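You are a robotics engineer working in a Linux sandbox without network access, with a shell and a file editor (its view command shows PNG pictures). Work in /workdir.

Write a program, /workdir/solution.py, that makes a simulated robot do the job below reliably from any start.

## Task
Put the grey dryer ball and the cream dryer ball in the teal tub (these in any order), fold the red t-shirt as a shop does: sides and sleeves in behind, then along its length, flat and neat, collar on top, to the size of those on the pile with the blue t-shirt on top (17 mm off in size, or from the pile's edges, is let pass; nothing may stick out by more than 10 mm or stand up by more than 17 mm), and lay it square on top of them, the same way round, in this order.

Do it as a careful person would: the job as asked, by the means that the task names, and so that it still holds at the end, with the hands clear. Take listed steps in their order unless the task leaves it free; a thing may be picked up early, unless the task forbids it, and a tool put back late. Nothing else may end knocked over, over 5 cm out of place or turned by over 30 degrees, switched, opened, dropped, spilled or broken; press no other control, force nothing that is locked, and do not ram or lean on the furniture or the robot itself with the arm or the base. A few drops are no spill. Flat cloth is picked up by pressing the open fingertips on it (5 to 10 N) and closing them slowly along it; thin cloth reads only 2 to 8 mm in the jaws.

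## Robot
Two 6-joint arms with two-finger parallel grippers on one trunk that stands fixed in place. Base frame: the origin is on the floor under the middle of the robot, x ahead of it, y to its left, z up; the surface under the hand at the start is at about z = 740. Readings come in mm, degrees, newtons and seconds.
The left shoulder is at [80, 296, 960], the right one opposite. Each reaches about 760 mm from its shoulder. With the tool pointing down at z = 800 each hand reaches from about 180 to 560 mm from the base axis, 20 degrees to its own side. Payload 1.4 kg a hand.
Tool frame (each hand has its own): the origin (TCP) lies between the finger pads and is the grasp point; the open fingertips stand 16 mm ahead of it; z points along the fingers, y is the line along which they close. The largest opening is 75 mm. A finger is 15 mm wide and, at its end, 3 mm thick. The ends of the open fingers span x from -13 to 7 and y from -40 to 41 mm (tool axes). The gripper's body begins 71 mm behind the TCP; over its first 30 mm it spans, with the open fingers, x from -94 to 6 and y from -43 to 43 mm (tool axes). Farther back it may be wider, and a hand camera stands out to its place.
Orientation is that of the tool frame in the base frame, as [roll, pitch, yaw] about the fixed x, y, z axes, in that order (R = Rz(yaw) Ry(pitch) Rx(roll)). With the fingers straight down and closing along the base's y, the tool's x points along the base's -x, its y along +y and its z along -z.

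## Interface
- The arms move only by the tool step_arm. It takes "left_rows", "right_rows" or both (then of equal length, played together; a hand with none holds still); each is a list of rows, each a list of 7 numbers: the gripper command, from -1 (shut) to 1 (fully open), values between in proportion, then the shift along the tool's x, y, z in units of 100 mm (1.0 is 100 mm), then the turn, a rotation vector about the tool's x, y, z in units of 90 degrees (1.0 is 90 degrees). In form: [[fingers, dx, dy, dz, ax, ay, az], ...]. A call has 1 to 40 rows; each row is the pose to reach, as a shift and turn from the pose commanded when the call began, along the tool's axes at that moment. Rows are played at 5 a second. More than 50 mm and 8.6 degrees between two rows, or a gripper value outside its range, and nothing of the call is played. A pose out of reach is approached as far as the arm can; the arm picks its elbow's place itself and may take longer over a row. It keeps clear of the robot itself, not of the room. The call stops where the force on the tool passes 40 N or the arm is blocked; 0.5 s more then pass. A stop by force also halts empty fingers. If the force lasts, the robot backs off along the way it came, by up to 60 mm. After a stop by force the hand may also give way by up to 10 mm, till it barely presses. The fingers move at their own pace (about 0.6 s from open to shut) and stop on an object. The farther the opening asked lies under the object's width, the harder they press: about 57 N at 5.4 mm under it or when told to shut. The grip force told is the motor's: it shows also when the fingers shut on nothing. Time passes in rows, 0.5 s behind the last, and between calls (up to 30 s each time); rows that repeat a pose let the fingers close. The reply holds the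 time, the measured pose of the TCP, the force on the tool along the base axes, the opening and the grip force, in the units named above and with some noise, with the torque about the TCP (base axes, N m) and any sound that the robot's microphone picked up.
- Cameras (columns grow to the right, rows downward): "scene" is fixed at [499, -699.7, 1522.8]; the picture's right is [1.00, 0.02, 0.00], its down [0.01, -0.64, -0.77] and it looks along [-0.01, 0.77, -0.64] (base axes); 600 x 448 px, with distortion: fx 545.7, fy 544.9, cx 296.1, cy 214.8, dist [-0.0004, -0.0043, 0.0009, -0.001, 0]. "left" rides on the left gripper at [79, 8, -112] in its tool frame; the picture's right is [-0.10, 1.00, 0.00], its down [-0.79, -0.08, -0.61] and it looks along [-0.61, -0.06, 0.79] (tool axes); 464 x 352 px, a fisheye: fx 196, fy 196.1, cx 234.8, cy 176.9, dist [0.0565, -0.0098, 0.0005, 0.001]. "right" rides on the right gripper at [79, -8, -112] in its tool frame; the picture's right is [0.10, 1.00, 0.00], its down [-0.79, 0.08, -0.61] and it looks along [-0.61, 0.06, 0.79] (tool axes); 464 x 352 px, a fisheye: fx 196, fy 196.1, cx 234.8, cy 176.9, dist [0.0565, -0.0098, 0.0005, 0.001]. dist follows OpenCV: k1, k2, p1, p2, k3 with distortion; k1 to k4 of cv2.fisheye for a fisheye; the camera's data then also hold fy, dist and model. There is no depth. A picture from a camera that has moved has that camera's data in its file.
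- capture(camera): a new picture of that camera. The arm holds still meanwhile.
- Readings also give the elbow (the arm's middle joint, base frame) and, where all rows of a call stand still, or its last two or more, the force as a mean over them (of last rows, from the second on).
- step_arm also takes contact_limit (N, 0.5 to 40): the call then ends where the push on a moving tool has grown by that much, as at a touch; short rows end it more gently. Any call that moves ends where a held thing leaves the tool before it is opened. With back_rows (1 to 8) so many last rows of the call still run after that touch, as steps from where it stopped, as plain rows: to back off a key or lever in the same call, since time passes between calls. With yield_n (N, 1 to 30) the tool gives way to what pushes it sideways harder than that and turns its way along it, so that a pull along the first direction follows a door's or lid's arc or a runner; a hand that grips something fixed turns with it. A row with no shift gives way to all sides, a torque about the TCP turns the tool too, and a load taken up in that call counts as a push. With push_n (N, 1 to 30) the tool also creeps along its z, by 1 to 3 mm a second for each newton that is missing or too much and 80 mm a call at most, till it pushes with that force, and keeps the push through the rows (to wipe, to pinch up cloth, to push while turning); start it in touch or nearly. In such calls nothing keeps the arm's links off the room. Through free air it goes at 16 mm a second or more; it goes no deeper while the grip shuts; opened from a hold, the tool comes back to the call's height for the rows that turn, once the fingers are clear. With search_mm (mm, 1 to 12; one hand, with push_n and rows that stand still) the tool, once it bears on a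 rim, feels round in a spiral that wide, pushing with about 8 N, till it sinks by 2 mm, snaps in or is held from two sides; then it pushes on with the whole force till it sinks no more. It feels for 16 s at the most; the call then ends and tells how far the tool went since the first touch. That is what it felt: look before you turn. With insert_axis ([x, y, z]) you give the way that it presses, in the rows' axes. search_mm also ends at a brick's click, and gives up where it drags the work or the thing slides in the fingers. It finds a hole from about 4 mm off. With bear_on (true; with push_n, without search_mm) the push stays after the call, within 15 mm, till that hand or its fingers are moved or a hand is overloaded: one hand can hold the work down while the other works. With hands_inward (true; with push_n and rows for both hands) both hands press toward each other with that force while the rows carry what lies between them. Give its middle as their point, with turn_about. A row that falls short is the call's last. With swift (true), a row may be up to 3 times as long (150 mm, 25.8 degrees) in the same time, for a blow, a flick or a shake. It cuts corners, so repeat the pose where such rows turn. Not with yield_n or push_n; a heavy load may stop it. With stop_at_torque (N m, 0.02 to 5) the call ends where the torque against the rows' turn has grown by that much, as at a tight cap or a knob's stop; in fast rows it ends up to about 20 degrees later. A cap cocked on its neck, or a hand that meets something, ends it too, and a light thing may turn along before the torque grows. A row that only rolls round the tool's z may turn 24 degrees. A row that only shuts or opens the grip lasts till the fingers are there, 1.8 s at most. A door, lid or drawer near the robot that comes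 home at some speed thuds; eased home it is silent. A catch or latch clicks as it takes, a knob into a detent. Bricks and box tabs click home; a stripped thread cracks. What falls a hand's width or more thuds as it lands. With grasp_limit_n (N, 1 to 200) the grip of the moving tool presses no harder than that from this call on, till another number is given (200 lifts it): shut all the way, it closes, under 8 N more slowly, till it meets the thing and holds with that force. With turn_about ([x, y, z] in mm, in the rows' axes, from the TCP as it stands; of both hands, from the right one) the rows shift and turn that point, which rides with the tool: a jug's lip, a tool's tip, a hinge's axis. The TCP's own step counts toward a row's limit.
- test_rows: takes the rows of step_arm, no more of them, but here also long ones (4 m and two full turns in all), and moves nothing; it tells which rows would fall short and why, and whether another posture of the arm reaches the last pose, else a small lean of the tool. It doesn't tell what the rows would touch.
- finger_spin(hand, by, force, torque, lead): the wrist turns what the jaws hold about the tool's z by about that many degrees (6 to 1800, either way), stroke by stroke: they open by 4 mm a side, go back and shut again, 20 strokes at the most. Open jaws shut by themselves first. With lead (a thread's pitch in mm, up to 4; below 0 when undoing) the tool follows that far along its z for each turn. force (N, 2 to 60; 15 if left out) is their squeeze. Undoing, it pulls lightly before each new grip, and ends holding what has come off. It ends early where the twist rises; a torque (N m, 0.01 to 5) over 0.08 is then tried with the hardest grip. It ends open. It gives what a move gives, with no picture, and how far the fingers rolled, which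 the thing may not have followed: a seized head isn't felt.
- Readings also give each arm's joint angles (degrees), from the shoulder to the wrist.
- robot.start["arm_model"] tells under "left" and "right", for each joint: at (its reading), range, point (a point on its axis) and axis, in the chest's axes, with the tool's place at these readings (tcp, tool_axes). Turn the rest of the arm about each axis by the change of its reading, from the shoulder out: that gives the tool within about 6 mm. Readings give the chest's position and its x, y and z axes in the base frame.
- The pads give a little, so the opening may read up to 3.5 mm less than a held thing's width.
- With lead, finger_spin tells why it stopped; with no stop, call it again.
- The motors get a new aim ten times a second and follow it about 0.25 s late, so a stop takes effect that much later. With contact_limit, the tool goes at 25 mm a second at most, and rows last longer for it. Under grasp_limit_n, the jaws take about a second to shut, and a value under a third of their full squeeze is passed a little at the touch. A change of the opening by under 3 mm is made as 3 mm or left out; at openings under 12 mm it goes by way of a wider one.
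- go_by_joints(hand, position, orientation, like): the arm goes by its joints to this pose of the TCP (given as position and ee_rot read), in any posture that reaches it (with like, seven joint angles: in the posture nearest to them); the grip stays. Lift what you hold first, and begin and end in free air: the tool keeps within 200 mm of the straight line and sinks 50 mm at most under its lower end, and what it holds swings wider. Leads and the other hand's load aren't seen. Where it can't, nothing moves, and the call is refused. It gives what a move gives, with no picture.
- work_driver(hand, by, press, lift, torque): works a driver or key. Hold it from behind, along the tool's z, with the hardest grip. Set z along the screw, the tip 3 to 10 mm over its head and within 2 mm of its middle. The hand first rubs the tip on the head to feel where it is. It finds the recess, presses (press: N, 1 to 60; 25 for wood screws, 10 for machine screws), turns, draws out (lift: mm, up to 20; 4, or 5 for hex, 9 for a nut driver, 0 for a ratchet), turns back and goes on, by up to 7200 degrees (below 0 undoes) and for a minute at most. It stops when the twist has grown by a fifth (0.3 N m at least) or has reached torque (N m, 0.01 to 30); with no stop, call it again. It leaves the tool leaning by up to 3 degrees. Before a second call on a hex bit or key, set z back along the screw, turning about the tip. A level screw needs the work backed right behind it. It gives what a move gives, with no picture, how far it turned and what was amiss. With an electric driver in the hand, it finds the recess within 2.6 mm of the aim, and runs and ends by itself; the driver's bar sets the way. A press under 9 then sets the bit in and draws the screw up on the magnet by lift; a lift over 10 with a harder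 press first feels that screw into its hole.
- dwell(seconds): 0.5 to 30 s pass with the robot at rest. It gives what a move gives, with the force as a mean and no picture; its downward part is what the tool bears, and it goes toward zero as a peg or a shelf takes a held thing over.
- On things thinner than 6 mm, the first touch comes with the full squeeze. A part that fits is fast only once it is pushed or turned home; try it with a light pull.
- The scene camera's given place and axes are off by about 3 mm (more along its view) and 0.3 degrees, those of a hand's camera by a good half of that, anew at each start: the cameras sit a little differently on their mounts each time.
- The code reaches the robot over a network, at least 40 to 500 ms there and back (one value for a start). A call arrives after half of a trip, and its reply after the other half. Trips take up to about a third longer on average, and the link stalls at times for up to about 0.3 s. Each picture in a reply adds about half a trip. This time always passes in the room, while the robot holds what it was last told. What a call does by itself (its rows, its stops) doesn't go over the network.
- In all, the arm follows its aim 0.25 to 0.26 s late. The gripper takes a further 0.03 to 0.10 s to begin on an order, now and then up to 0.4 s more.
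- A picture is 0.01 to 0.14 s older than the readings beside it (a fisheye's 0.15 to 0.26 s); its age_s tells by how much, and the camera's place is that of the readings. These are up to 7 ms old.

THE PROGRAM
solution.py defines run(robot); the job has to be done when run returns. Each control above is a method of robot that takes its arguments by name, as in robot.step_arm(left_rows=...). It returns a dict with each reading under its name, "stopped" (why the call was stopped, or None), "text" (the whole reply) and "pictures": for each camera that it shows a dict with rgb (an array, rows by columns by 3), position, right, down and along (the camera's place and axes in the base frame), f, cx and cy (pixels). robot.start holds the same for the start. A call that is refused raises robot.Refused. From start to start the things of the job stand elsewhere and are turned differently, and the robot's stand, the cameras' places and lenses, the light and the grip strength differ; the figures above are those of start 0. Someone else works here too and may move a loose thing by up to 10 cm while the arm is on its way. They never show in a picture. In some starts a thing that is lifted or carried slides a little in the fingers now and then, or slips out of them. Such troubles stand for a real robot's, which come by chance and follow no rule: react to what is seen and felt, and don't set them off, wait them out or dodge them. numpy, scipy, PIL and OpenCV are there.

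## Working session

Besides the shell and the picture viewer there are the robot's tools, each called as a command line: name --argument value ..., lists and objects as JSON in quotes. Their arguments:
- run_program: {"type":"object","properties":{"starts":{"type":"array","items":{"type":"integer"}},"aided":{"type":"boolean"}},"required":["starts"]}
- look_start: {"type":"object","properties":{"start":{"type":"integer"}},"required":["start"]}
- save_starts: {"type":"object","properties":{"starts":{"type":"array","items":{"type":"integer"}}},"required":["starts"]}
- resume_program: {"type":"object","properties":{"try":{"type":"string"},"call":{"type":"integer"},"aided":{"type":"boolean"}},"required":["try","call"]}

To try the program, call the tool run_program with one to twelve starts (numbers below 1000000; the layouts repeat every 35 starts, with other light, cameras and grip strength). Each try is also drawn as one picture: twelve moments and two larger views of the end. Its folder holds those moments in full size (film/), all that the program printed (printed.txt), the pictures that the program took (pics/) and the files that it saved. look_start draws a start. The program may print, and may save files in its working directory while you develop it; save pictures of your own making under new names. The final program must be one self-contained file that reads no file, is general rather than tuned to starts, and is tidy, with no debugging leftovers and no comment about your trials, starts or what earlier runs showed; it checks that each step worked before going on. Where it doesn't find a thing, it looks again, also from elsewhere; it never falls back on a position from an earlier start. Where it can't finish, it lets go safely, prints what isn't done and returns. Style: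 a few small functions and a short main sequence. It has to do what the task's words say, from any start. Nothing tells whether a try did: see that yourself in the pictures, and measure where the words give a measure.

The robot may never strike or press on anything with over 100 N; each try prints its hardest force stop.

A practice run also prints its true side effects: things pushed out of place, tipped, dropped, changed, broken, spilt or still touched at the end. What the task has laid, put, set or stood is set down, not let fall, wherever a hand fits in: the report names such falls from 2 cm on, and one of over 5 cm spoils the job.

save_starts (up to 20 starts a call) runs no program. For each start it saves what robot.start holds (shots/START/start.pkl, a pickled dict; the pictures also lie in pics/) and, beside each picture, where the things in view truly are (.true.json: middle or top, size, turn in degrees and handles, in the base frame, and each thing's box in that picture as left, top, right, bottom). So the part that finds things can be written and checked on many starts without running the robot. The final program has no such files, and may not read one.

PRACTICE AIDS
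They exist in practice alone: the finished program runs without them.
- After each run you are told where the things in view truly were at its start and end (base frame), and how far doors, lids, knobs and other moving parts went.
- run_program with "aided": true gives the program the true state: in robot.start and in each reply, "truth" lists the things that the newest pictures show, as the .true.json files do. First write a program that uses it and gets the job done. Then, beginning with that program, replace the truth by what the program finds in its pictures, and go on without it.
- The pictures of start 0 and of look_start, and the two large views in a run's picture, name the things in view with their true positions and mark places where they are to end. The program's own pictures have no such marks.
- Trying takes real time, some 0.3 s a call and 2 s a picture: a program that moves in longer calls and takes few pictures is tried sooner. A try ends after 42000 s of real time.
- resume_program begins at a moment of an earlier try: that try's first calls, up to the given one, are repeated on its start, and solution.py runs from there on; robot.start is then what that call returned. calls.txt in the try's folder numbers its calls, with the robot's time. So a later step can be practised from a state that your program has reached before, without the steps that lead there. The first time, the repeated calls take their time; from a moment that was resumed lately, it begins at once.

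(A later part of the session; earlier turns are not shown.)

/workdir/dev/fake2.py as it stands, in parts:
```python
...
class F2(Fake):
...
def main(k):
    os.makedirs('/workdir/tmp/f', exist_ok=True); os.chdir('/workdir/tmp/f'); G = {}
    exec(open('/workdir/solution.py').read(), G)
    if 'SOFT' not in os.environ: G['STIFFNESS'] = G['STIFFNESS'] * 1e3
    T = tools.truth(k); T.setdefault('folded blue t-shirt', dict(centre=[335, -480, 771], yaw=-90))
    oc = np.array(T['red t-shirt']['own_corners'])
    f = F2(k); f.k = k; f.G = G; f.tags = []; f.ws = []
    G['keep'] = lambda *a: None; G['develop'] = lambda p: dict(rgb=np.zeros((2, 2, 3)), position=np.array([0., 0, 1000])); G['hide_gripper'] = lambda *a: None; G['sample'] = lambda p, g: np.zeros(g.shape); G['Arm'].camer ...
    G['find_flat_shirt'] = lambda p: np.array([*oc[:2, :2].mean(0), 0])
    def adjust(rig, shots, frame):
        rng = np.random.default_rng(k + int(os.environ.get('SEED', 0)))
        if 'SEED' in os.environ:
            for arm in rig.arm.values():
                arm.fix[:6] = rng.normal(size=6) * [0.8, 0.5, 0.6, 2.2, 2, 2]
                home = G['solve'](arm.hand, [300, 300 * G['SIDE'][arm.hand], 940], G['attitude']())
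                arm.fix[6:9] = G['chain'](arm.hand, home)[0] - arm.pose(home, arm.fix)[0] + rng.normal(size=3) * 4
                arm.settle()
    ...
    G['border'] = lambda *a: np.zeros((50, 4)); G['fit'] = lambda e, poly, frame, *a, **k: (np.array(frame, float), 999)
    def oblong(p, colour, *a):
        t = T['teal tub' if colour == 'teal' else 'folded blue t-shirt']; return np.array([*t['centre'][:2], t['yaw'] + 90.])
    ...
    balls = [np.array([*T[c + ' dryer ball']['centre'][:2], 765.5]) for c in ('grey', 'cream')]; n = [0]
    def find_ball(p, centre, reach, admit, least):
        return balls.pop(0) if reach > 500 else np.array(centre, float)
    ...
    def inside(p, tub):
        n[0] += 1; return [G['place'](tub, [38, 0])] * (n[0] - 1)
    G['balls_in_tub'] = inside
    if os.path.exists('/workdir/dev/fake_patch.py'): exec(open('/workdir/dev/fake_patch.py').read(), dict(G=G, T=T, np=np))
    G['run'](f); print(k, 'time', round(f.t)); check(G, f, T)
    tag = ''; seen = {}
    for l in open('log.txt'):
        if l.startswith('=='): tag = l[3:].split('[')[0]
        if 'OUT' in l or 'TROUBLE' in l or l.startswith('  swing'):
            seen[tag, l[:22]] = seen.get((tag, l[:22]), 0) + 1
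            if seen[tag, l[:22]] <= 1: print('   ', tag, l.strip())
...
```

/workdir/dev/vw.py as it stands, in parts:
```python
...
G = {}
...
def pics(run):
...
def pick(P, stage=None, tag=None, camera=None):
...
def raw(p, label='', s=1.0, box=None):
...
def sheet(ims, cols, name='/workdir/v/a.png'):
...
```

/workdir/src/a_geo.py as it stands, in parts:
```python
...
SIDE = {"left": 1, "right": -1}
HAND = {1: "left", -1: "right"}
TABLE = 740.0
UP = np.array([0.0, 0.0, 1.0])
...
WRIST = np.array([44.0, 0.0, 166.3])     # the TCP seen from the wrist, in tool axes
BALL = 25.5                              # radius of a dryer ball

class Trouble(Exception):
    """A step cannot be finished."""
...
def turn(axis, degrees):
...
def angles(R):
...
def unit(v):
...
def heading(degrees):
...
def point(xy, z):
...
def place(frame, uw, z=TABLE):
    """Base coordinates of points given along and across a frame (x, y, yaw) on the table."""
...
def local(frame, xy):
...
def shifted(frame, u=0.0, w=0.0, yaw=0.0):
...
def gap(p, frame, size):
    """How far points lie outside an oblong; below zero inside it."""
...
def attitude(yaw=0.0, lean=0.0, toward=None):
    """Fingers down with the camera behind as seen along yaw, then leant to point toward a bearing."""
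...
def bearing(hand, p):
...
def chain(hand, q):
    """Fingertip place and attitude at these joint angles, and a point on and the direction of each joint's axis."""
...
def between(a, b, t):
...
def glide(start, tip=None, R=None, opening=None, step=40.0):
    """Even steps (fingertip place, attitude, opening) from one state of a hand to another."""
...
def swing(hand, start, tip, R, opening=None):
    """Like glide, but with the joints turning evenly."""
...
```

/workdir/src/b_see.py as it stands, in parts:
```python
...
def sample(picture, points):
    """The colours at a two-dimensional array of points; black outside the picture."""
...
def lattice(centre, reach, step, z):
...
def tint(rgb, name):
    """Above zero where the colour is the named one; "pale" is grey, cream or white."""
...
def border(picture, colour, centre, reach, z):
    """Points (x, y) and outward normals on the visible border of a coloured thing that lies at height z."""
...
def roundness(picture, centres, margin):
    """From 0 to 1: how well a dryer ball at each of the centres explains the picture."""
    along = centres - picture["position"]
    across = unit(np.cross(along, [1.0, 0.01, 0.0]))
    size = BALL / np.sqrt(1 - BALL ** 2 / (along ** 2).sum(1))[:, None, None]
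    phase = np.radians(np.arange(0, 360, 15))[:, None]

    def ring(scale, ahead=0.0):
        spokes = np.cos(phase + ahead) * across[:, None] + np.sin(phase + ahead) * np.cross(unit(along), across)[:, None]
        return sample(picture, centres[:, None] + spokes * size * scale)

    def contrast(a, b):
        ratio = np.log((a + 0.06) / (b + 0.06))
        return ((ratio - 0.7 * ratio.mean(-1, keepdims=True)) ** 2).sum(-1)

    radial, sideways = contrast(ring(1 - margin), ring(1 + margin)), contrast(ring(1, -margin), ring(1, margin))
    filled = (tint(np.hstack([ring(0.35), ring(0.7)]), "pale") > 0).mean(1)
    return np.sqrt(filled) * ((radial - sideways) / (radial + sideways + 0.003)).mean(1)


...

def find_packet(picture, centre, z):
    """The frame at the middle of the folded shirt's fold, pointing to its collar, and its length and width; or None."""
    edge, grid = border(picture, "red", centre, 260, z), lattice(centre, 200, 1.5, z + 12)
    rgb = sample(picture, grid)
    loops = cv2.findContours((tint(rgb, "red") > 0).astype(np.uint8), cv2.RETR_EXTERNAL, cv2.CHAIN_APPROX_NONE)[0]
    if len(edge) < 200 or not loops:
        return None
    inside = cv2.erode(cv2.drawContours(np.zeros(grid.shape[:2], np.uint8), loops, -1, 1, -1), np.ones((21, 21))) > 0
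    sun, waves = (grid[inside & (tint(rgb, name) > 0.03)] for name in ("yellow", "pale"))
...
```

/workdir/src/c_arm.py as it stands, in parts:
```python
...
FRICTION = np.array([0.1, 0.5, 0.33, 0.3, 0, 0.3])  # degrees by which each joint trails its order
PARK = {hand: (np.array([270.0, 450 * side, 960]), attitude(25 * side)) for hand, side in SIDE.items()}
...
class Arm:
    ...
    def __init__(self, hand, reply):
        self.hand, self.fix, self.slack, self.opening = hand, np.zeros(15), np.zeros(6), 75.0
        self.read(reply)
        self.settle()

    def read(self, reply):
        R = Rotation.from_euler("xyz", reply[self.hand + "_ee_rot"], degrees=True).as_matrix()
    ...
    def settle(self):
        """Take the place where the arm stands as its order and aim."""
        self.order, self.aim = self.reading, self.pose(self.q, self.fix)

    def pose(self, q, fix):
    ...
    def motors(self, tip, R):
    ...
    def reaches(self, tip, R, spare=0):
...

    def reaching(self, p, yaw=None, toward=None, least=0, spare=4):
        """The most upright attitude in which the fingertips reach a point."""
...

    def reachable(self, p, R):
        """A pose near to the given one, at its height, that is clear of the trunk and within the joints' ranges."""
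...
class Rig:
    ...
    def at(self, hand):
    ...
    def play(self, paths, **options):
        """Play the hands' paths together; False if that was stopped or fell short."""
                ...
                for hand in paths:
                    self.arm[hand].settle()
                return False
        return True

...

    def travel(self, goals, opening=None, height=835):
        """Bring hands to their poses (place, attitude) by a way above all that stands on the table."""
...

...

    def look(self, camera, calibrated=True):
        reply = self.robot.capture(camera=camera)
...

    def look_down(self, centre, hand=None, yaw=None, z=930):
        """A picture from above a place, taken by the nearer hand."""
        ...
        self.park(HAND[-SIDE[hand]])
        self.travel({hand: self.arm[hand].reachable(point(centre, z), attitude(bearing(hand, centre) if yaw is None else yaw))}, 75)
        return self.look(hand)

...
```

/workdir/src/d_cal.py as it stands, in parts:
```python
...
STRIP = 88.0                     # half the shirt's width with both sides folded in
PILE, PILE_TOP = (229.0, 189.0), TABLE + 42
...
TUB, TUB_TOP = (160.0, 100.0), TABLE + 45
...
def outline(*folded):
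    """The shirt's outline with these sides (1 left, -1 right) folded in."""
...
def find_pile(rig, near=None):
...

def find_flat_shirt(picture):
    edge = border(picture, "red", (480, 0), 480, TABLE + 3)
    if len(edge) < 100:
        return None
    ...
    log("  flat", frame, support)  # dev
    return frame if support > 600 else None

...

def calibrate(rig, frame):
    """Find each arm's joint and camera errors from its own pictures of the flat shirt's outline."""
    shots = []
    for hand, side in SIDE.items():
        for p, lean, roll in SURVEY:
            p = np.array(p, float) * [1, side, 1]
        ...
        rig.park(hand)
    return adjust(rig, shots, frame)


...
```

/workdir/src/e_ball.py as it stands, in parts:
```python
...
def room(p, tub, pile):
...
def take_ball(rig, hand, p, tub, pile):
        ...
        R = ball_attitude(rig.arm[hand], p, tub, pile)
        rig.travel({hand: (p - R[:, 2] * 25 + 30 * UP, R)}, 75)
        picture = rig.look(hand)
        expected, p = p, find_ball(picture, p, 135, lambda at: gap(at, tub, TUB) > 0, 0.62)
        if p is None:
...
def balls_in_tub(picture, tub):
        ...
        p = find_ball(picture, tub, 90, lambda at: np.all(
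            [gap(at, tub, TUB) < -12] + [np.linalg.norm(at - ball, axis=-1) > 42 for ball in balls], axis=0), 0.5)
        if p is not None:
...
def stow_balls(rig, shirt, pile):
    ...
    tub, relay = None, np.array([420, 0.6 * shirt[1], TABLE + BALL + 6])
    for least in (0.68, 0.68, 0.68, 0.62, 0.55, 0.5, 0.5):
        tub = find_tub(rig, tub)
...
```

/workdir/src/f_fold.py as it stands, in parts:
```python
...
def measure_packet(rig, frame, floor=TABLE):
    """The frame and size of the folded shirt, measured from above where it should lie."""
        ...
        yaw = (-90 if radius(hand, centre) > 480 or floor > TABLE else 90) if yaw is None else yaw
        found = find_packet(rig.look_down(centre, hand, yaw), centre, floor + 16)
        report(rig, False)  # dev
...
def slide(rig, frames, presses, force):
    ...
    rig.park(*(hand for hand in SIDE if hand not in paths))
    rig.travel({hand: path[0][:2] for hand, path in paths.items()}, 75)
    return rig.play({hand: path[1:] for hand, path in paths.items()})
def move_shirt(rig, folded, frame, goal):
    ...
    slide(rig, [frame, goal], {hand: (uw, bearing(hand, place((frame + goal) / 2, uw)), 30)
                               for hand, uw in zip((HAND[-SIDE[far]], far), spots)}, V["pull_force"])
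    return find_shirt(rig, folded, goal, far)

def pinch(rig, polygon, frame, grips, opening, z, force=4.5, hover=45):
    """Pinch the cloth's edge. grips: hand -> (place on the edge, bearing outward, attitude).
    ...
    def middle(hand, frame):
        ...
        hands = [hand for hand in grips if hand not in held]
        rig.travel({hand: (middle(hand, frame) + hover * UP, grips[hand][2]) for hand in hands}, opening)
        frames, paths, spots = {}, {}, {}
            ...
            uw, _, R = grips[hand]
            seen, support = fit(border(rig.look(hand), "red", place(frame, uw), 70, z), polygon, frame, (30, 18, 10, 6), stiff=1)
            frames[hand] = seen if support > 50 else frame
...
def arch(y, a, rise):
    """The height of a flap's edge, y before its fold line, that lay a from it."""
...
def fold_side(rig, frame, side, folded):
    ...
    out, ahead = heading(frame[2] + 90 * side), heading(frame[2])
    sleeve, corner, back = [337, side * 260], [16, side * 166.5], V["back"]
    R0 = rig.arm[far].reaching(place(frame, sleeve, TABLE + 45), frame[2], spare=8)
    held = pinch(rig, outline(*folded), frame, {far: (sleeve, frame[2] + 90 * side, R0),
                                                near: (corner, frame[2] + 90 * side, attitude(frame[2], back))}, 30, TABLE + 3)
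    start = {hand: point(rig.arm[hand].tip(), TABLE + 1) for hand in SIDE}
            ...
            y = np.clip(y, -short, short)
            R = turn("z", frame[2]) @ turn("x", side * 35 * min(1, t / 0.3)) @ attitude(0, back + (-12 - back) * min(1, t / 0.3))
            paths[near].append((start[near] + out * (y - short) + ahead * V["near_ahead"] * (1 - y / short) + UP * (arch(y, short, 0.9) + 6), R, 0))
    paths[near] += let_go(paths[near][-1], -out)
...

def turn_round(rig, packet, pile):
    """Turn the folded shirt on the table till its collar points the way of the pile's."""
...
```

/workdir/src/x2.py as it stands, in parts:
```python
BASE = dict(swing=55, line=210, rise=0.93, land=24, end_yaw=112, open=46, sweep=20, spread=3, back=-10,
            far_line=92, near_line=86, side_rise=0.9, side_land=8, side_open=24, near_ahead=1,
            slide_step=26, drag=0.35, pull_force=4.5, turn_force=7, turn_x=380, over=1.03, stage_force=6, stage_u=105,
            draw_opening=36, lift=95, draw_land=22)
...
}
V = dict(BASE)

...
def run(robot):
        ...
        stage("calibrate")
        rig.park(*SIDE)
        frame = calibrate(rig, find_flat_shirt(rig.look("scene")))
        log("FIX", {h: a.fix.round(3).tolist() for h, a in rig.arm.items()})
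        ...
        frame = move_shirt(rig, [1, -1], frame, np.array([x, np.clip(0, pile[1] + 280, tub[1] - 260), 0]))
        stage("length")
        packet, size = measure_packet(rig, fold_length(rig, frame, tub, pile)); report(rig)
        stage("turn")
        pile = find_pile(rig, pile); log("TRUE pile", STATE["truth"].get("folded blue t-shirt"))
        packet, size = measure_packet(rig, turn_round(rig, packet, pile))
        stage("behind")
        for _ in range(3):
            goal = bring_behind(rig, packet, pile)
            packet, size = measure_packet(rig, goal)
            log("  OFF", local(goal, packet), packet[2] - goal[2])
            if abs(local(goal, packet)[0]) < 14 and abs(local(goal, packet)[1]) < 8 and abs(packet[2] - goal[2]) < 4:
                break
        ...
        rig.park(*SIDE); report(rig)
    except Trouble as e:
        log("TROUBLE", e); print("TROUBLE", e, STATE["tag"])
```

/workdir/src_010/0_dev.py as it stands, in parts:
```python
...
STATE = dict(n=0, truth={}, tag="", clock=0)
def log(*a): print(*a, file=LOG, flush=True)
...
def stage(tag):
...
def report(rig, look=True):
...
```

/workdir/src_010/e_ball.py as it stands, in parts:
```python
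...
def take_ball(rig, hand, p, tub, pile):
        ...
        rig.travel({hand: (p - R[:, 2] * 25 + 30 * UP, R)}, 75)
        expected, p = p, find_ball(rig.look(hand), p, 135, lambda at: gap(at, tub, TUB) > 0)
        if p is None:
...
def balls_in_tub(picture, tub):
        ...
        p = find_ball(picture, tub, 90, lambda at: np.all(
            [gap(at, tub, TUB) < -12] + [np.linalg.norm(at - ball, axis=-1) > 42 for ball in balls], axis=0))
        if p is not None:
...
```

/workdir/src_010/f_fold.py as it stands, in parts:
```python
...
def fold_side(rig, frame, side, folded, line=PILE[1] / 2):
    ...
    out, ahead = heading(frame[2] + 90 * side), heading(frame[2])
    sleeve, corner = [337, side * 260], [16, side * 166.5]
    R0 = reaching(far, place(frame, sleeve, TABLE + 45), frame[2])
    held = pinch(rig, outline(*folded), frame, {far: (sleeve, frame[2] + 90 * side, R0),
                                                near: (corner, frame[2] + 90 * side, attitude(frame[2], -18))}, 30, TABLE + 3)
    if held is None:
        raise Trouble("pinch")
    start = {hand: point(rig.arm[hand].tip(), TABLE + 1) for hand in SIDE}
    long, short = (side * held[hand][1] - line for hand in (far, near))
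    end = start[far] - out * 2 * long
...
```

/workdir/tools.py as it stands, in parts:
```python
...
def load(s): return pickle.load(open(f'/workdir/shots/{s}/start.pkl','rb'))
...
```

View /workdir/v/a.png

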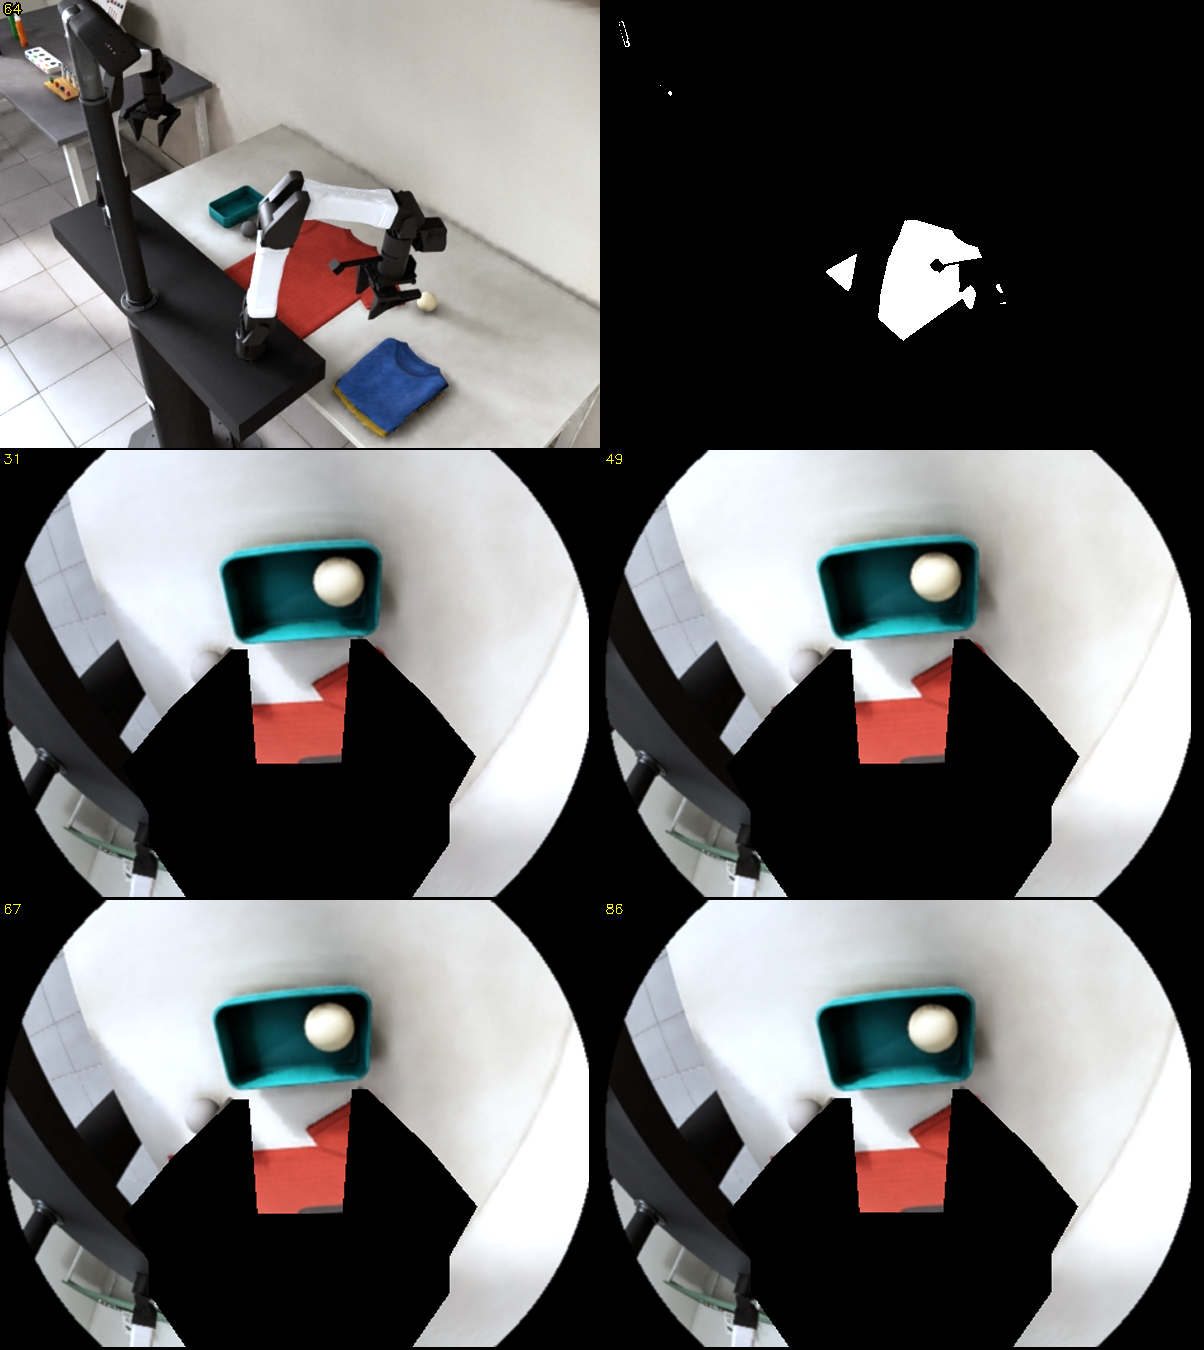

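```bash
cd /workdir; cat > tmp/t5.py <<'E'
import sys, glob, numpy as np, os, re
sys.path.insert(0,'/workdir/dev')
from vw import *
np.set_printoptions(precision=2, suppress=True, linewidth=200)
P = pics('011_start49')
c=pick(P,'balls','take_ball')
ims=[]
for p in [c[2],c[3],c[-1]]:
    b=np.array([385,136,765.5]); im=raw(p,str(p['n']),1.3); u=G['project'](p,b)*1.3
    cv2.circle(im,tuple(u.astype(int)),3,(0,255,0),-1); ims.append(im)
    g=G['lattice'](b,4,2,765.5).reshape(-1,3)
    print(p['n'],[G['roundness'](p,g,m).max() for m in (.22,.14,.1)], G['sample'](p,b[None,None]), p['position'])
sheet(ims,3)
E
python tmp/t5.py; grep -h "ball \[" runs/011_start*/log.txt | awk '{print $NF}' | sort | uniq -c | tr '\n' ' '
```

```text
33 [np.float64(0.5098831653594971), np.float64(0.656748354434967), np.float64(0.7248952984809875)] [[[0.84 0.82 0.85]]] [308.26 186.91 951.08]
35 [np.float64(0.47908827662467957), np.float64(0.6282782554626465), np.float64(0.7000252604484558)] [[[0.81 0.8  0.82]]] [311.3  178.27 949.96]
133 [np.float64(0.488986611366272), np.float64(0.6252228617668152), np.float64(0.6898717880249023)] [[[0.81 0.8  0.82]]] [310.94 178.35 953.78]
/workdir/v/a.png (460, 1815, 3)
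      1 0.31       2 0.36       3 0.37       2 0.38       1 0.4       2 0.41       2 0.42       5 0.43       4 0.44       2 0.45       4 0.47       5 0.48       6 0.49       4 0.5       3 0.51       3 0.52       6 0.53       1 0.54       3 0.55       1 0.56       2 0.57       1 0.61       2 0.65       2 0.67       1 0.68       2 0.69       2 0.7       2 0.72       2 0.73       2 0.74       2 0.75       7 0.76       2 0.77       2 0.78       2 0.79       2 0.82       4 0.83       6 0.84       4 0.85       6 0.86       3 0.87       4 0.88       5 0.89       1 0.9       2 0.91       2 0.92       1 0.93       4 0.94       2 0.95       4 0.96      13 0.97       8 0.98      20 0.99       2 1.0 
```

View /workdir/v/a.png

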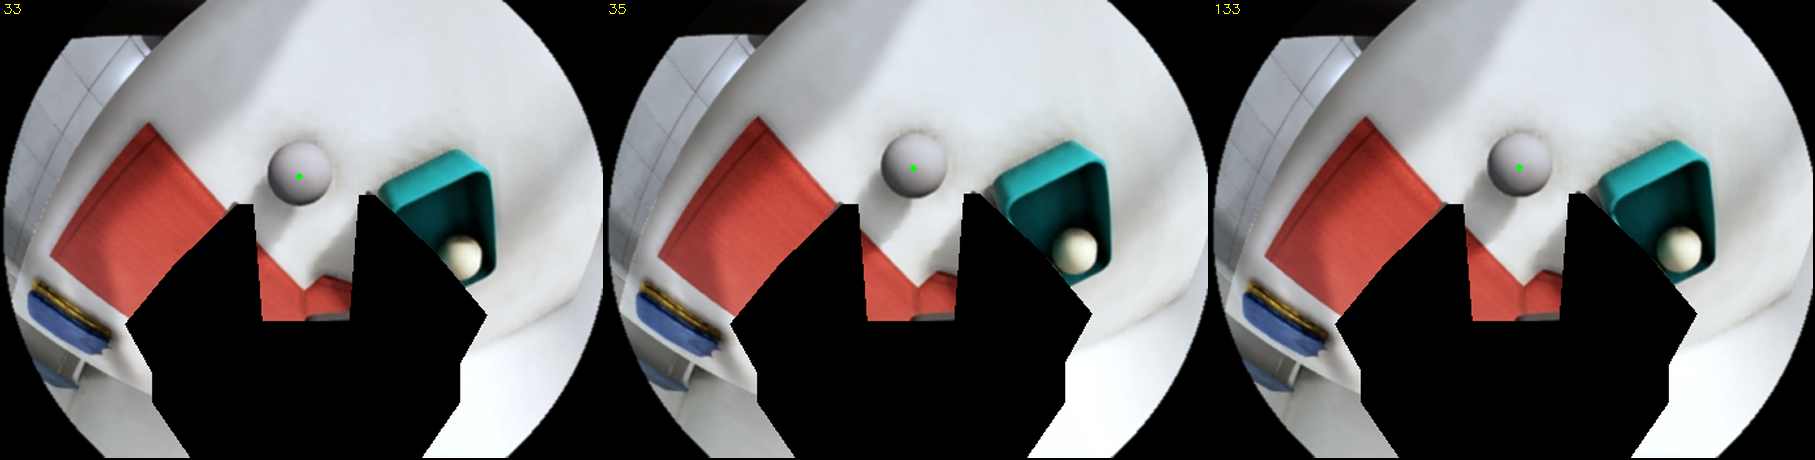

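```bash
cd /workdir; cat > tmp/bb.py <<'E'
import sys, glob, numpy as np, os, re, pickle
sys.path.insert(0,'/workdir/dev')
from vw import *
data=[]
for d in sorted(glob.glob('/workdir/runs/011*')):
    P = pics(os.path.basename(d)); n=0
    for p in P:
        if p['stage']=='balls' and p['tag'] in('take_ball','views','stow_balls'):
            n+=1
            if n>30: break
            data.append((d[-2:],{k:v for k,v in p.items() if k not in('rgb','whole')}))
pickle.dump(data,open('/workdir/tmp/balls.pkl','wb')); print(len(data))
E
python tmp/bb.py; cat > tmp/bb2.py <<'E'
import sys, glob, numpy as np, os, re, pickle, time
sys.path.insert(0,'/workdir/dev')
from vw import *
globals().update({k:G[k] for k in 'unit sample tint lattice BALL TABLE gap TUB PILE'.split()})
np.set_printoptions(precision=2, suppress=True, linewidth=200)
NOISE=float(sys.argv[1]); MARG=eval(sys.argv[2]); 
def roundness(picture, centres, margin):
    along = centres - picture["position"]
    across = unit(np.cross(along, [1.0, 0.01, 0.0]))
    size = BALL / np.sqrt(1 - BALL ** 2 / (along ** 2).sum(1))[:, None, None]
    phase = np.radians(np.arange(0, 360, 15))[:, None]
    def ring(scale, ahead=0.0):
        spokes = np.cos(phase + ahead) * across[:, None] + np.sin(phase + ahead) * np.cross(unit(along), across)[:, None]
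        return sample(picture, centres[:, None] + spokes * size * scale)
    def contrast(a, b):
        ratio = np.log((a + 0.06) / (b + 0.06))
        return ((ratio - 0.7 * ratio.mean(-1, keepdims=True)) ** 2).sum(-1)
    inner, outer = ring(1 - margin), ring(1 + margin)
    radial, sideways = contrast(inner, outer), contrast(ring(1, -margin), ring(1, margin))
    filled = (tint(np.hstack([ring(0.35), ring(0.7)]), "pale") > 0).mean(1)
    return filled**float(sys.argv[3]) * ((outer.max(-1)>0.02)*(radial - sideways) / (radial + sideways + NOISE)).mean(1)
def spots(picture, centre, reach, step, margin, admit):
    grid = lattice(centre, reach, step, TABLE + BALL)
    centres = grid[(tint(sample(picture, grid), "pale") > 0) & (abs(grid[..., 0] - 500) < 310) & admit(grid)]
    score = np.concatenate([roundness(picture, centres[i:i + 8000], margin) for i in range(0, len(centres), 8000)]+[[]])
    return centres, score
def cands(picture, centre, reach, admit):
    c,s = spots(picture, centre, reach, 5, MARG[0], admit); out=[]
    for _ in range(6):
        if not len(c): break
        p=c[s.argmax()]; s0=s.max(); far=np.linalg.norm(c-p,axis=1)>25; c,s=c[far],s[far]
        c2,s2=spots(picture,p,6,1.5,MARG[1],admit); p=c2[s2.argmax()]
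        c3,s3=spots(picture,p,1.5,0.5,MARG[2],admit)
        out.append((c3[s3.argmax()],s0,s2.max(),s3.max()))
    return out
R={}
for s,p in pickle.load(open('/workdir/tmp/balls.pkl','rb')):
    p['rgb']=p['u8'].astype(np.float32)/160; T=p['truth']
    if 'teal tub' not in T: continue
    tub=np.array([*T['teal tub']['centre'][:2],0.]); B=[np.array(T[c+' dryer ball']['centre']) for c in('grey','cream') if c+' dryer ball' in T]
    if p['tag']=='stow_balls': c,r,ad=tub,90,lambda at: gap(at,tub,TUB)<-12
    elif p['tag']=='views': c,r,ad=(480,0),650,lambda at: gap(at,tub,TUB)>10
    else: c,r,ad=min(B,key=lambda b:np.linalg.norm(b-p['position']) if gap(b,tub,TUB)>0 else 1e9),135,lambda at: gap(at,tub,TUB)>0
    C=cands(p,c,r,ad); tol=25 if p['camera']=='scene' else 12
    d=lambda x:min(np.linalg.norm((x[0]-b)[:2]) for b in B)
    tr=[max(x[1:]) for x in C if d(x)<tol]; fa=[max(x[1:]) for x in C if d(x)>40]
    R.setdefault((p['tag'],p['camera']=='scene'),[]).append((max(tr+[0]),max(fa+[0]),min([d(x) for x in C]+[99]),s,p['n']))
for k,v in R.items():
    print(k,len(v)); print('  true',np.sort([x[0] for x in v if x[0]>0])[:14],'none',sum(x[0]==0 for x in v)); print('  false',np.sort([x[1] for x in v])[::-1][:10]); print('  err',np.percentile([x[2] for x in v if x[0]>0],[50,90,100]))
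E
for a in "0.003 (.22,.14,.1) .5" "0.001 (.18,.12,.08) 1"; do echo $a; python tmp/bb2.py $a; done
```

```text
125
0.003 (.22,.14,.1) .5
('views', True) 34
  true [0.49 0.5  0.52 0.67 0.69 0.73 0.75 0.76 0.76 0.76 0.77 0.82 0.82 0.83] none 0
  false [0.55 0.55 0.54 0.53 0.52 0.51 0.51 0.5  0.5  0.49]
  err [ 4.77  9.17 14.58]
('stow_balls', False) 33
  true [0.95 0.95 0.96 0.97 0.97 0.97 0.97 0.97 0.97 0.98 0.98 0.98 0.98 0.98] none 11
  false [0 0 0 0 0 0 0 0 0 0]
  err [2.5 3.6 4.3]
('take_ball', False) 40
  true [0.64 0.69 0.69 0.7  0.7  0.71 0.73 0.76 0.79 0.83 0.85 0.85 0.86 0.86] none 0
  false [0.52 0.52 0.5  0.48 0.48 0.48 0.47 0.46 0.46 0.45]
  err [3.43 5.87 7.76]
('views', False) 18
  true [0.65 0.65 0.73 0.73 0.76 0.76 0.78 0.79 0.84 0.84 0.87] none 7
  false [0.49 0.49 0.48 0.47 0.47 0.45 0.45 0.45 0.45 0.43]
  err [3.61 4.03 5.32]
0.001 (.18,.12,.08) 1
('views', True) 34
  true [0.58 0.6  0.61 0.76 0.77 0.8  0.82 0.82 0.83 0.83 0.84 0.88 0.88 0.88] none 0
  false [0.57 0.57 0.56 0.53 0.53 0.53 0.52 0.52 0.52 0.51]
  err [ 4.77  9.01 14.33]
('stow_balls', False) 33
  true [0.96 0.96 0.97 0.97 0.97 0.97 0.97 0.97 0.97 0.98 0.98 0.98 0.98 0.98] none 11
  false [0 0 0 0 0 0 0 0 0 0]
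  err [2.15 3.63 4.92]
('take_ball', False) 40
  true [0.65 0.66 0.67 0.78 0.78 0.78 0.81 0.82 0.88 0.89 0.91 0.91 0.93 0.93] none 0
  false [0.54 0.53 0.52 0.52 0.51 0.51 0.49 0.49 0.48 0.48]
  err [3.57 6.53 9.55]
('views', False) 18
  true [0.71 0.72 0.81 0.81 0.84 0.85 0.86 0.86 0.87 0.87 0.89] none 7
  false [0.53 0.52 0.49 0.49 0.49 0.49 0.48 0.47 0.46 0.46]
  err [3.16 4.74 5.7 ]
```

```bash
cd /workdir; cp -r src src_011; python - <<'E'
def sub(f, pairs):
    s=open(f).read()
    for a,b in pairs:
        assert s.count(a)==1,(f,a,s.count(a))
        s=s.replace(a,b)
    open(f,'w').write(s)
def cut(f, start, end, new):
    s=open(f).read(); i=s.index(start); j=s.index(end,i) if end else len(s)
    open(f,'w').write(s[:i]+new+s[j:])

sub('src/a_geo.py',[("BALL = 25.5 ","CAMERA = np.array([90.0, 0.0, -138.0])   # a hand's camera seen from the fingertips, in tool axes\nBALL = 25.5 ")])
cut('src/b_see.py','    radial, sideways = contrast(ring(1 - margin)','def oblong','''    outer = ring(1 + margin)
    radial, sideways = contrast(ring(1 - margin), outer), contrast(ring(1, -margin), ring(1, margin))
    filled = (tint(np.hstack([ring(0.35), ring(0.7)]), "pale") > 0).mean(1)
    return filled * ((outer.max(-1) > 0.02) * (radial - sideways) / (radial + sideways + 0.001)).mean(1)


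def find_ball(picture, centre, reach, admit, least=0.58):
    """The centre of a dryer ball within reach of a place and where admit allows it, or None."""
    def scores(centre, reach, step, margin):
        grid = lattice(centre, reach, step, TABLE + BALL)
        centres = grid[(tint(sample(picture, grid), "pale") > 0) & (abs(grid[..., 0] - 500) < 310) & admit(grid)]
        parts = [roundness(picture, centres[i:i + 8000], margin) for i in range(0, len(centres), 8000)]
        return centres, np.concatenate(parts + [[]])

    centres, coarse = scores(centre, reach, 5, 0.18)
    ball = None
    for _ in range(6):
        if not len(centres):
            break
        p, best = centres[coarse.argmax()], coarse.max()
        others = np.linalg.norm(centres - p, axis=1) > 25
        centres, coarse = centres[others], coarse[others]
        for finer in ((6, 1.5, 0.12), (1.5, 0.5, 0.08)):
            near, fine = scores(p, *finer)
            p, best = near[fine.argmax()], max(best, fine.max())
        if best > least:
            ball, least = p, best
    log("  ball", ball, round(least, 2))  # dev
    return ball


''')
cut('src/b_see.py','def find_packet',None,'''def find_packet(picture, frame, z):
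    """The folded shirt's frame (at the middle of its fold, pointing to the open end) and its size; or None."""
    edge = border(picture, "red", place(frame, [110, 0]), 260, z)
    if len(edge) < 200:
        return None
    v = np.array([*np.percentile(edge[:, :2], [5, 95], axis=0).mean(0), frame[2], 215, 188])
    for scale in (20, 4):
        v = least_squares(lambda v: gap(edge, v[:3], v[3:]), v, loss="soft_l1", f_scale=scale, max_nfev=30).x
    frame = shifted(v[:3], -v[3] / 2)
    log("  packet", frame, v[3:], "tips", np.percentile(local(frame, edge), [0.3, 99.7], axis=0).T.ravel())  # dev
    return frame, v[3:]
''')

sub('src/c_arm.py',[
('''        self.read(reply)
        self.settle()
''','''        self.read(reply)
        self.settle()
        self.astray = False
'''),
('''        self.order, self.aim = self.reading, self.pose(self.q, self.fix)
''','''        self.order, self.aim = chain(self.hand, self.q + FRICTION * self.slack)[:2], self.pose(self.q, self.fix)
'''),
('''    def reaching(self''','''    def clears_trunk(self, tip, R):
        """Whether the camera stays off the trunk's plate while the fingertips press down."""
        tip, R = chain(self.hand, self.motors(tip - 20 * UP, R))[:2]
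        x, _, z = tip + R @ CAMERA
        return np.hypot(max(x - 156, 0), max(z - 855, 0)) > 34

    def reaching(self'''),
('''                    self.arm[hand].settle()
                return False''','''                    self.arm[hand].settle()
                    self.arm[hand].astray = True
                return False'''),
])
cut('src/c_arm.py','    def travel(','    def look(self','''    def travel(self, hand, tip, R, opening=None, height=835):
        """Bring a hand to a pose in free air by a way above all that stands on the table."""
        arm = self.arm[hand]
        for _ in range(3):
            path = [self.at(hand)]
            if np.linalg.norm((tip - path[0][0])[:2]) > 40 or np.linalg.norm(angles(R.T @ path[0][1])) > 40:
                if path[0][0][2] < height - 10:
                    path += glide(path[-1], *arm.reachable(point(path[0][0], height), path[0][1]))
                path += swing(hand, path[-1], *arm.reachable(point(tip, max(tip[2], height)), R), opening)
            arrived = self.play({hand: path[1:] + glide(path[-1], tip, R, opening)})
            if arrived and not arm.astray:
                return True
            if arrived:     # after a stop the order is only known again once the arm rests in free air
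                arm.settle()
                arm.astray = False
        return False

    def park(self, *hands):
        for hand in hands:
            if np.linalg.norm(self.at(hand)[0] - PARK[hand][0]) > 20:
                self.travel(hand, *PARK[hand])

    def gather(self, goals, opening):
        """Bring hands to their poses one after the other."""
        self.park(*list(goals)[1:])
        for hand, (tip, R) in goals.items():
            self.travel(hand, tip, R, opening)

''')
sub('src/c_arm.py',[("self.travel({hand: self.arm[hand].reachable(point(centre, z), attitude(bearing(hand, centre) if yaw is None else yaw))}, 75)",
 "self.travel(hand, *self.arm[hand].reachable(point(centre, z), attitude(bearing(hand, centre) if yaw is None else yaw)), 75)")])

sub('src/d_cal.py',[
('''def find_flat_shirt(picture):
    edge = border(picture, "red", (480, 0), 480, TABLE + 3)
''','''def find_flat_shirt(*pictures):
    edge = np.vstack([border(picture, "red", (480, 0), 480, TABLE + 3) for picture in pictures])
'''),("support > 600 else","support > 450 else"),
('''def calibrate(rig, frame):''','''def calibrate(rig):'''),
('''    shots = []
    for hand, side in SIDE.items():
''','''    shots, overviews = [], [rig.look("scene")]
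    rig.park(*SIDE)
    overviews.append(rig.look("scene"))
    for hand, side in SIDE.items():
'''),
('''    return adjust(rig, shots, frame)
''','''    for pictures in [overviews] + [[picture] for _, picture in shots]:
        frame = find_flat_shirt(*pictures)
        if frame is not None:
            return adjust(rig, shots, frame)
    raise Trouble("the red t-shirt was not found lying flat")
''')])
sub('src/e_ball.py',[("rig.travel({hand: (p - R[:, 2] * 25 + 30 * UP, R)}, 75)","rig.travel(hand, p - R[:, 2] * 25 + 30 * UP, R, 75)"),
("lambda at: gap(at, tub, TUB) > 0, 0.62)","lambda at: gap(at, tub, TUB) > 0)"),
("for ball in balls], axis=0), 0.5)","for ball in balls], axis=0))"),
("(0.68, 0.68, 0.68, 0.62, 0.55, 0.5, 0.5)","(0.62, 0.62, 0.62, 0.58, 0.54, 0.5, 0.5)")])

sub('src/f_fold.py',[
("    rig.travel({hand: path[0][:2] for hand, path in paths.items()}, 75)","    rig.gather({hand: path[0][:2] for hand, path in paths.items()}, 75)"),
("for hand, uw in zip((HAND[-SIDE[far]], far), spots)}","for hand, uw in zip((far, HAND[-SIDE[far]]), spots[::-1])}"),
("def pinch(rig, polygon, frame, grips, opening, z, force=4.5, hover=45):","def pinch(rig, polygon, frame, grips, opening, z, force=5.0, hover=45, reach=70):"),
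("rig.travel({hand: (middle(hand, frame) + hover * UP, grips[hand][2]) for hand in hands}, opening)","rig.gather({hand: (middle(hand, frame) + hover * UP, grips[hand][2]) for hand in hands}, opening)"),
('place(frame, uw), 70, z)','place(frame, uw), reach, z)'),
('''    sleeve, corner, back = [337, side * 260], [16, side * 166.5], V["back"]
''','''    sleeve, corner = [337, side * 260], [16, side * 166.5]
    back = next((lean for lean in range(-10, -24, -2) if rig.arm[near].clears_trunk(place(frame, corner), attitude(frame[2], lean))), -24)
    log("  back", back)  # dev

    def near_attitude(roll):
        return turn("z", frame[2]) @ turn("x", -side * roll) @ attitude(0, back)

'''),
("attitude(frame[2], back))}, 30","near_attitude(V[\"roll\"]))}, 30"),
('''            R = turn("z", frame[2]) @ turn("x", side * 35 * min(1, t / 0.3)) @ attitude(0, back + (-12 - back) * min(1, t / 0.3))
''','''            R = near_attitude(-35 * min(1, t / 0.3))
'''),
("find_packet(rig.look_down(centre, hand, yaw), centre, floor + 16)","find_packet(rig.look_down(centre, hand, yaw), frame, floor + 16)"),
])
cut('src/f_fold.py','def turn_round',None,'''def camera_clear(tip, R, tub, pile):
    camera = tip + R @ CAMERA
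    return camera[2] > TABLE + (76 if room(camera, tub, pile) < 35 else 42)


def fold_hem(rig, frame, tub, pile):
    """Take both corners of the hem and lay the hem half over the collar half."""
    ahead, across, grips, paths, n = heading(frame[2]), heading(frame[2] + 90), {}, {}, V["n"]
    for hand, side in SIDE.items():
        uw = [0, side * (STRIP - V["hem_w"])]
        leans = [attitude(frame[2] - side * 112, lean) for lean in (32, 30, 28, 26)]
        grips[hand] = uw, frame[2] + side * 158, next((R for R in leans if camera_clear(place(frame, uw), R, tub, pile)), leans[-1])
    held = pinch(rig, outline(1, -1), frame, grips, 30, TABLE + 5, hover=60)
    for hand, side in SIDE.items():
        arm, start = rig.arm[hand], point(rig.arm[hand].tip(), TABLE + 1)
        a, spread = V["hem_line"] - held[hand][0], across * (held[hand][1] - local(frame, start)[1] + side * V["spread"])
        end = start + ahead * (2 * a + V["sweep"]) + (V["land"] + 8) * UP
        slants = [arm.reaching(end + 40 * UP, frame[2] - side * slant, least=30, spare=2) for slant in range(V["slant"], 19, -4)]
        R1 = next((R for R in slants if arm.reaches(end + 40 * UP, R) and camera_clear(end, R, tub, pile)), slants[-1])
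        log("  slant", hand, np.degrees(np.arctan2(R1[1, 2], R1[0, 2])), np.degrees(np.arccos(-R1[2, 2])))  # dev
        paths[hand] = []
        for t in np.arange(1, n + 1) / n:
            y = a * (1 - 2 * t)
            p = start + ahead * (a - y) + UP * (arch(y, a, V["rise"]) + V["land"] * t) + spread * min(1, 3 * t)
            paths[hand].append((p, between((0, grips[hand][2]), (0, R1), np.clip((t - 0.1) / 0.7, 0, 1))[1], 0))
    rig.play(paths)
    for hand in SIDE:
        p, R, _ = rig.at(hand)
        g, d = V["open"], ahead * V["sweep"]
        paths[hand] = [(p + d * 0.4, R, g / 2), (p + d * 0.8, R, g), (p + d + 6 * UP, R, g), (p + d + 25 * UP, R, g), (p + 60 * UP, R, g)]
    rig.play(paths)
    return shifted(frame, V["hem_line"] + 11)


def lay_on_pile(rig, packet, size, pile):
    """Lift the folded shirt by the middle of its fold, turn it half round as it hangs and lay it on the pile."""
    hand, arm, opening = "right", rig.arm["right"], V["draw_opening"]
    skew, top = (packet[2] + 90) % 180 - 90, V["top"]
    R = arm.reaching(place(packet, [opening / 2, 0], TABLE + 45), skew + 90, skew, least=6 * (abs(packet[2]) < 90))
    pinch(rig, oblong(*size) + [size[0] / 2, 0], packet, {hand: ([0, 0], packet[2] + 180, R)}, opening, TABLE + 14, 5.5, reach=130)
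    raised, spot = point(arm.tip() - [30, 0, 0], top - 30), np.array([335, -115, top])
    path = glide(rig.at(hand), raised, arm.reaching(raised, skew + 90, skew), step=V["step"])
    path += glide(path[-1], spot, arm.reaching(spot, 90, 0), step=V["step"])
    rig.play({hand: path}); rig.look("scene"); rig.look(hand); path = [rig.at(hand)]  # dev
    for yaw in (45, 0, -45, -90):
        path += glide(path[-1], spot, arm.reaching(spot, yaw, bearing(hand, spot)))
    u0, u1 = V["u0"], max(-PILE[0] / 2 + V["u1"], 188 - pile[0])
    above = place(pile, [u0, 0], top)
    R0 = arm.reaching(above, pile[2] - 90, pile[2])
    path += glide(path[-1], above, R0, step=V["step"])
    rig.play({hand: path + path[-1:] * 3}); rig.look("scene"); rig.look(hand)
    R1 = attitude(pile[2] - 90, np.clip(0.7 * (place(pile, [u1, 0])[0] - 240), -32, 0), pile[2])
    low, n = PILE_TOP + V["draw_land"], V["lay_n"]
    path = [(place(pile, [u0 + (u1 - u0) * t, 0], top + (low - top) * t ** V["power"]), between((0, R0), (0, R1), t ** 2)[1], 0)
            for t in np.arange(1, n + 1) / n]
    rig.play({hand: path})
    p, R, _ = rig.at(hand)
    rig.play({hand: [(p + 3 * UP, R, 28), (p + 6 * UP, R, 28), (p - R[:, 2] * 20 + 8 * UP, R, 28), (p - R[:, 2] * 50 + 20 * UP, R, 28)]})
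    return shifted(pile, -PILE[0] / 2)
''')
cut('src/x2.py','BASE = ','V = dict(BASE)','''BASE = dict(swing=55, line=210, rise=0.93, land=24, end_yaw=112, open=46, sweep=20, spread=3, roll=-3,
            far_line=92, near_line=86, side_rise=0.9, side_land=8, side_open=24, near_ahead=1,
            slide_step=26, drag=0.35, pull_force=4.5,
            hem=True, hem_line=200, hem_w=14, slant=68, n=14,
            draw_opening=36, top=1015, step=25, u0=170, u1=18, draw_land=22, power=1.4, lay_n=14)
VARIANTS = {
    7: {}, 22: dict(power=1.0, u0=135, land=34), 6: dict(power=1.9, u0=200, rise=0.86), 27: dict(draw_opening=28, hem_w=22, sweep=10),
    34: dict(power=1.9, u0=150, rise=0.98), 17: dict(draw_opening=46, land=14), 0: dict(power=1.0, u0=200, hem_line=206), 1: dict(lay_n=22, n=20, hem_w=22),
    29: dict(hem=False), 14: dict(power=1.9, u0=150, rise=0.86, sweep=10, land=14), 20: dict(hem=False, power=1.0, u0=135, rise=0.86), 33: dict(hem=False, power=1.9, u0=200, rise=0.86),
}
''')
sub('src/x2.py',[('''        rig.park(*SIDE)
        frame = calibrate(rig, find_flat_shirt(rig.look("scene")))''','''        frame = calibrate(rig)''')])
cut('src/x2.py','        stage("length")','    except Trouble','''        stage("length")
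        packet, size = measure_packet(rig, (fold_hem if V["hem"] else fold_length)(rig, frame, tub, pile)); report(rig)
        stage("draw")
        pile = find_pile(rig, pile); log("TRUE pile", STATE["truth"].get("folded blue t-shirt"))
        goal = lay_on_pile(rig, packet, size, pile)
        packet, size = measure_packet(rig, goal, PILE_TOP)
        log("  OFF", local(goal, packet), packet[2] - goal[2])
        stage("end")
        rig.travel("right", *rig.arm["right"].reachable(place(pile, [70, 240], 790), attitude(-45, 45)), 75); rig.look("right")
        rig.park(*SIDE); report(rig)
''')
sub('dev/fake2.py',[("G['find_flat_shirt'] = lambda p:","G['find_flat_shirt'] = lambda *p:"),("def find_ball(p, centre, reach, admit, least):","def find_ball(p, centre, reach, admit, least=0):"),("l.startswith('  swing')","l.startswith(('  swing', '  slant', '  back'))")])
E
./build.sh x2.py; python dev/fake2.py 7 22 6 27 34 17 0 1 29 14 20 33 2>&1
```

```text
7 time 309
    {('balls', 'l', 'tip teal'): -25, ('side 1', 'hand', 'cam'): 120, ('side 2', 'cam', 'hand'): 119, ('length', 'bodies'): 27, ('length', 'finger', 'finger'): 128, ('draw', 'r', 'tip fold'): 19}
    side 1  back -12
    side 2  back -12
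    length  slant left -68.0 46.0
    length  slant right 68.0 46.0
22 time 333
    {('balls', 'l', 'tip teal'): -25, ('side 1', 'cam', 'hand'): 120, ('side 2', 'hand', 'cam'): 119, ('length', 'bodies'): 34, ('length', 'finger', 'finger'): 128, ('draw', 'r', 'tip fold'): 19}
    side 1  back -12
    side 2  back -12
    length  slant left -64.0 44.0
    length  slant right 68.0 46.0
6 time 312
    {('balls', 'l', 'tip teal'): -25, ('flat', 'cam', 'finger'): 119, ('side 1', 'hand', 'cam'): 119, ('side 2', 'cam', 'hand'): 119, ('length', 'bodies'): 34, ('length', 'finger', 'finger'): 128, ('draw', 'r', 'tip fold'): 19}
    side 1  back -12
    side 2  back -12
    length  slant left -68.0 46.0
    length  slant right 68.0 46.0
27 time 334
    {('balls', 'l', 'tip teal'): -25, ('side 1', 'cam', 'hand'): 120, ('side 2', 'hand', 'cam'): 119, ('length', 'finger', 'finger'): 112, ('length', 'bodies'): 18, ('draw', 'r', 'tip fold'): 19}
    side 1  back -12
    side 2  back -12
    length  slant left -64.0 40.00000000000001
    length  slant right 68.0 44.0
34 time 312
    {('balls', 'l', 'tip teal'): -25, ('side 1', 'hand', 'cam'): 120, ('side 2', 'cam', 'hand'): 119, ('length', 'bodies'): 27, ('length', 'finger', 'finger'): 128, ('draw', 'r', 'tip fold'): 19}
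    side 1  back -12
    side 2  back -12
    length  slant left -68.0 44.0
    length  slant right 68.0 48.0
17 time 332
    {('balls', 'l', 'tip teal'): -25, ('side 1', 'cam', 'hand'): 120, ('side 2', 'hand', 'cam'): 119, ('length', 'bodies'): 34, ('length', 'finger', 'finger'): 128, ('draw', 'r', 'tip fold'): 19}
    side 1  back -12
    side 2  back -12
    length  slant left -52.0 38.00000000000001
    length  slant right 68.0 46.0
0 time 307
    {('balls', 'l', 'tip teal'): -25, ('side 1', 'hand', 'cam'): 124, ('side 2', 'cam', 'hand'): 123, ('length', 'bodies'): 27, ('length', 'finger', 'finger'): 128, ('draw', 'r', 'tip fold'): 19}
    side 1  back -10
    side 2  back -10
    length  slant left -68.0 52.0
    length  slant right 68.0 52.0
1 time 312
    {('balls', 'l', 'tip teal'): -25, ('side 1', 'hand', 'cam'): 119, ('side 2', 'cam', 'hand'): 119, ('length', 'finger', 'finger'): 111, ('length', 'bodies'): 14, ('draw', 'r', 'tip fold'): 21}
    side 1  back -12
    side 2  back -12
    length  slant left -68.0 46.0
    length  slant right 68.0 46.0
29 time 324
    {('balls', 'l', 'tip teal'): -25, ('flat', 'finger', 'cam'): 129, ('side 1', 'cam', 'hand'): 124, ('side 2', 'hand', 'cam'): 119, ('length', 'finger', 'finger'): 129, ('length', 'bodies'): 41, ('draw', 'r', 'tip fold'): 19}
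    side 1  back -12
    side 2  back -12
    length  swing left 46 42.0
    length  swing right 55 42.0
14 time 330
    {('balls', 'l', 'tip teal'): -25, ('flat', 'finger', 'cam'): 128, ('side 1', 'cam', 'hand'): 128, ('side 2', 'hand', 'cam'): 123, ('length', 'bodies'): 34, ('length', 'finger', 'finger'): 128, ('draw', 'r', 'tip fold'): 18}
    side 1  back -10
    side 2  back -10
    length  slant left -52.0 38.00000000000001
    length  slant right 68.0 40.00000000000001
20 time 323
    {('balls', 'l', 'tip teal'): -25, ('flat', 'finger', 'cam'): 134, ('side 1', 'cam', 'hand'): 119, ('side 2', 'hand', 'cam'): 119, ('length', 'finger', 'finger'): 130, ('length', 'bodies'): 42, ('draw', 'r', 'tip fold'): 20}
    side 1  back -12
    side 2  back -12
    length  swing left 49 42.0
    length  swing right 49 42.0
33 time 325
    {('balls', 'l', 'tip teal'): -25, ('flat', 'finger', 'cam'): 130, ('side 1', 'cam', 'hand'): 123, ('side 2', 'hand', 'cam'): 123, ('length', 'finger', 'finger'): 129, ('length', 'bodies'): 42, ('draw', 'r', 'tip fold'): 18}
    side 1  back -10
    side 2  back -10
    length  swing left 49 42.0
    length  swing right 49 42.0
```

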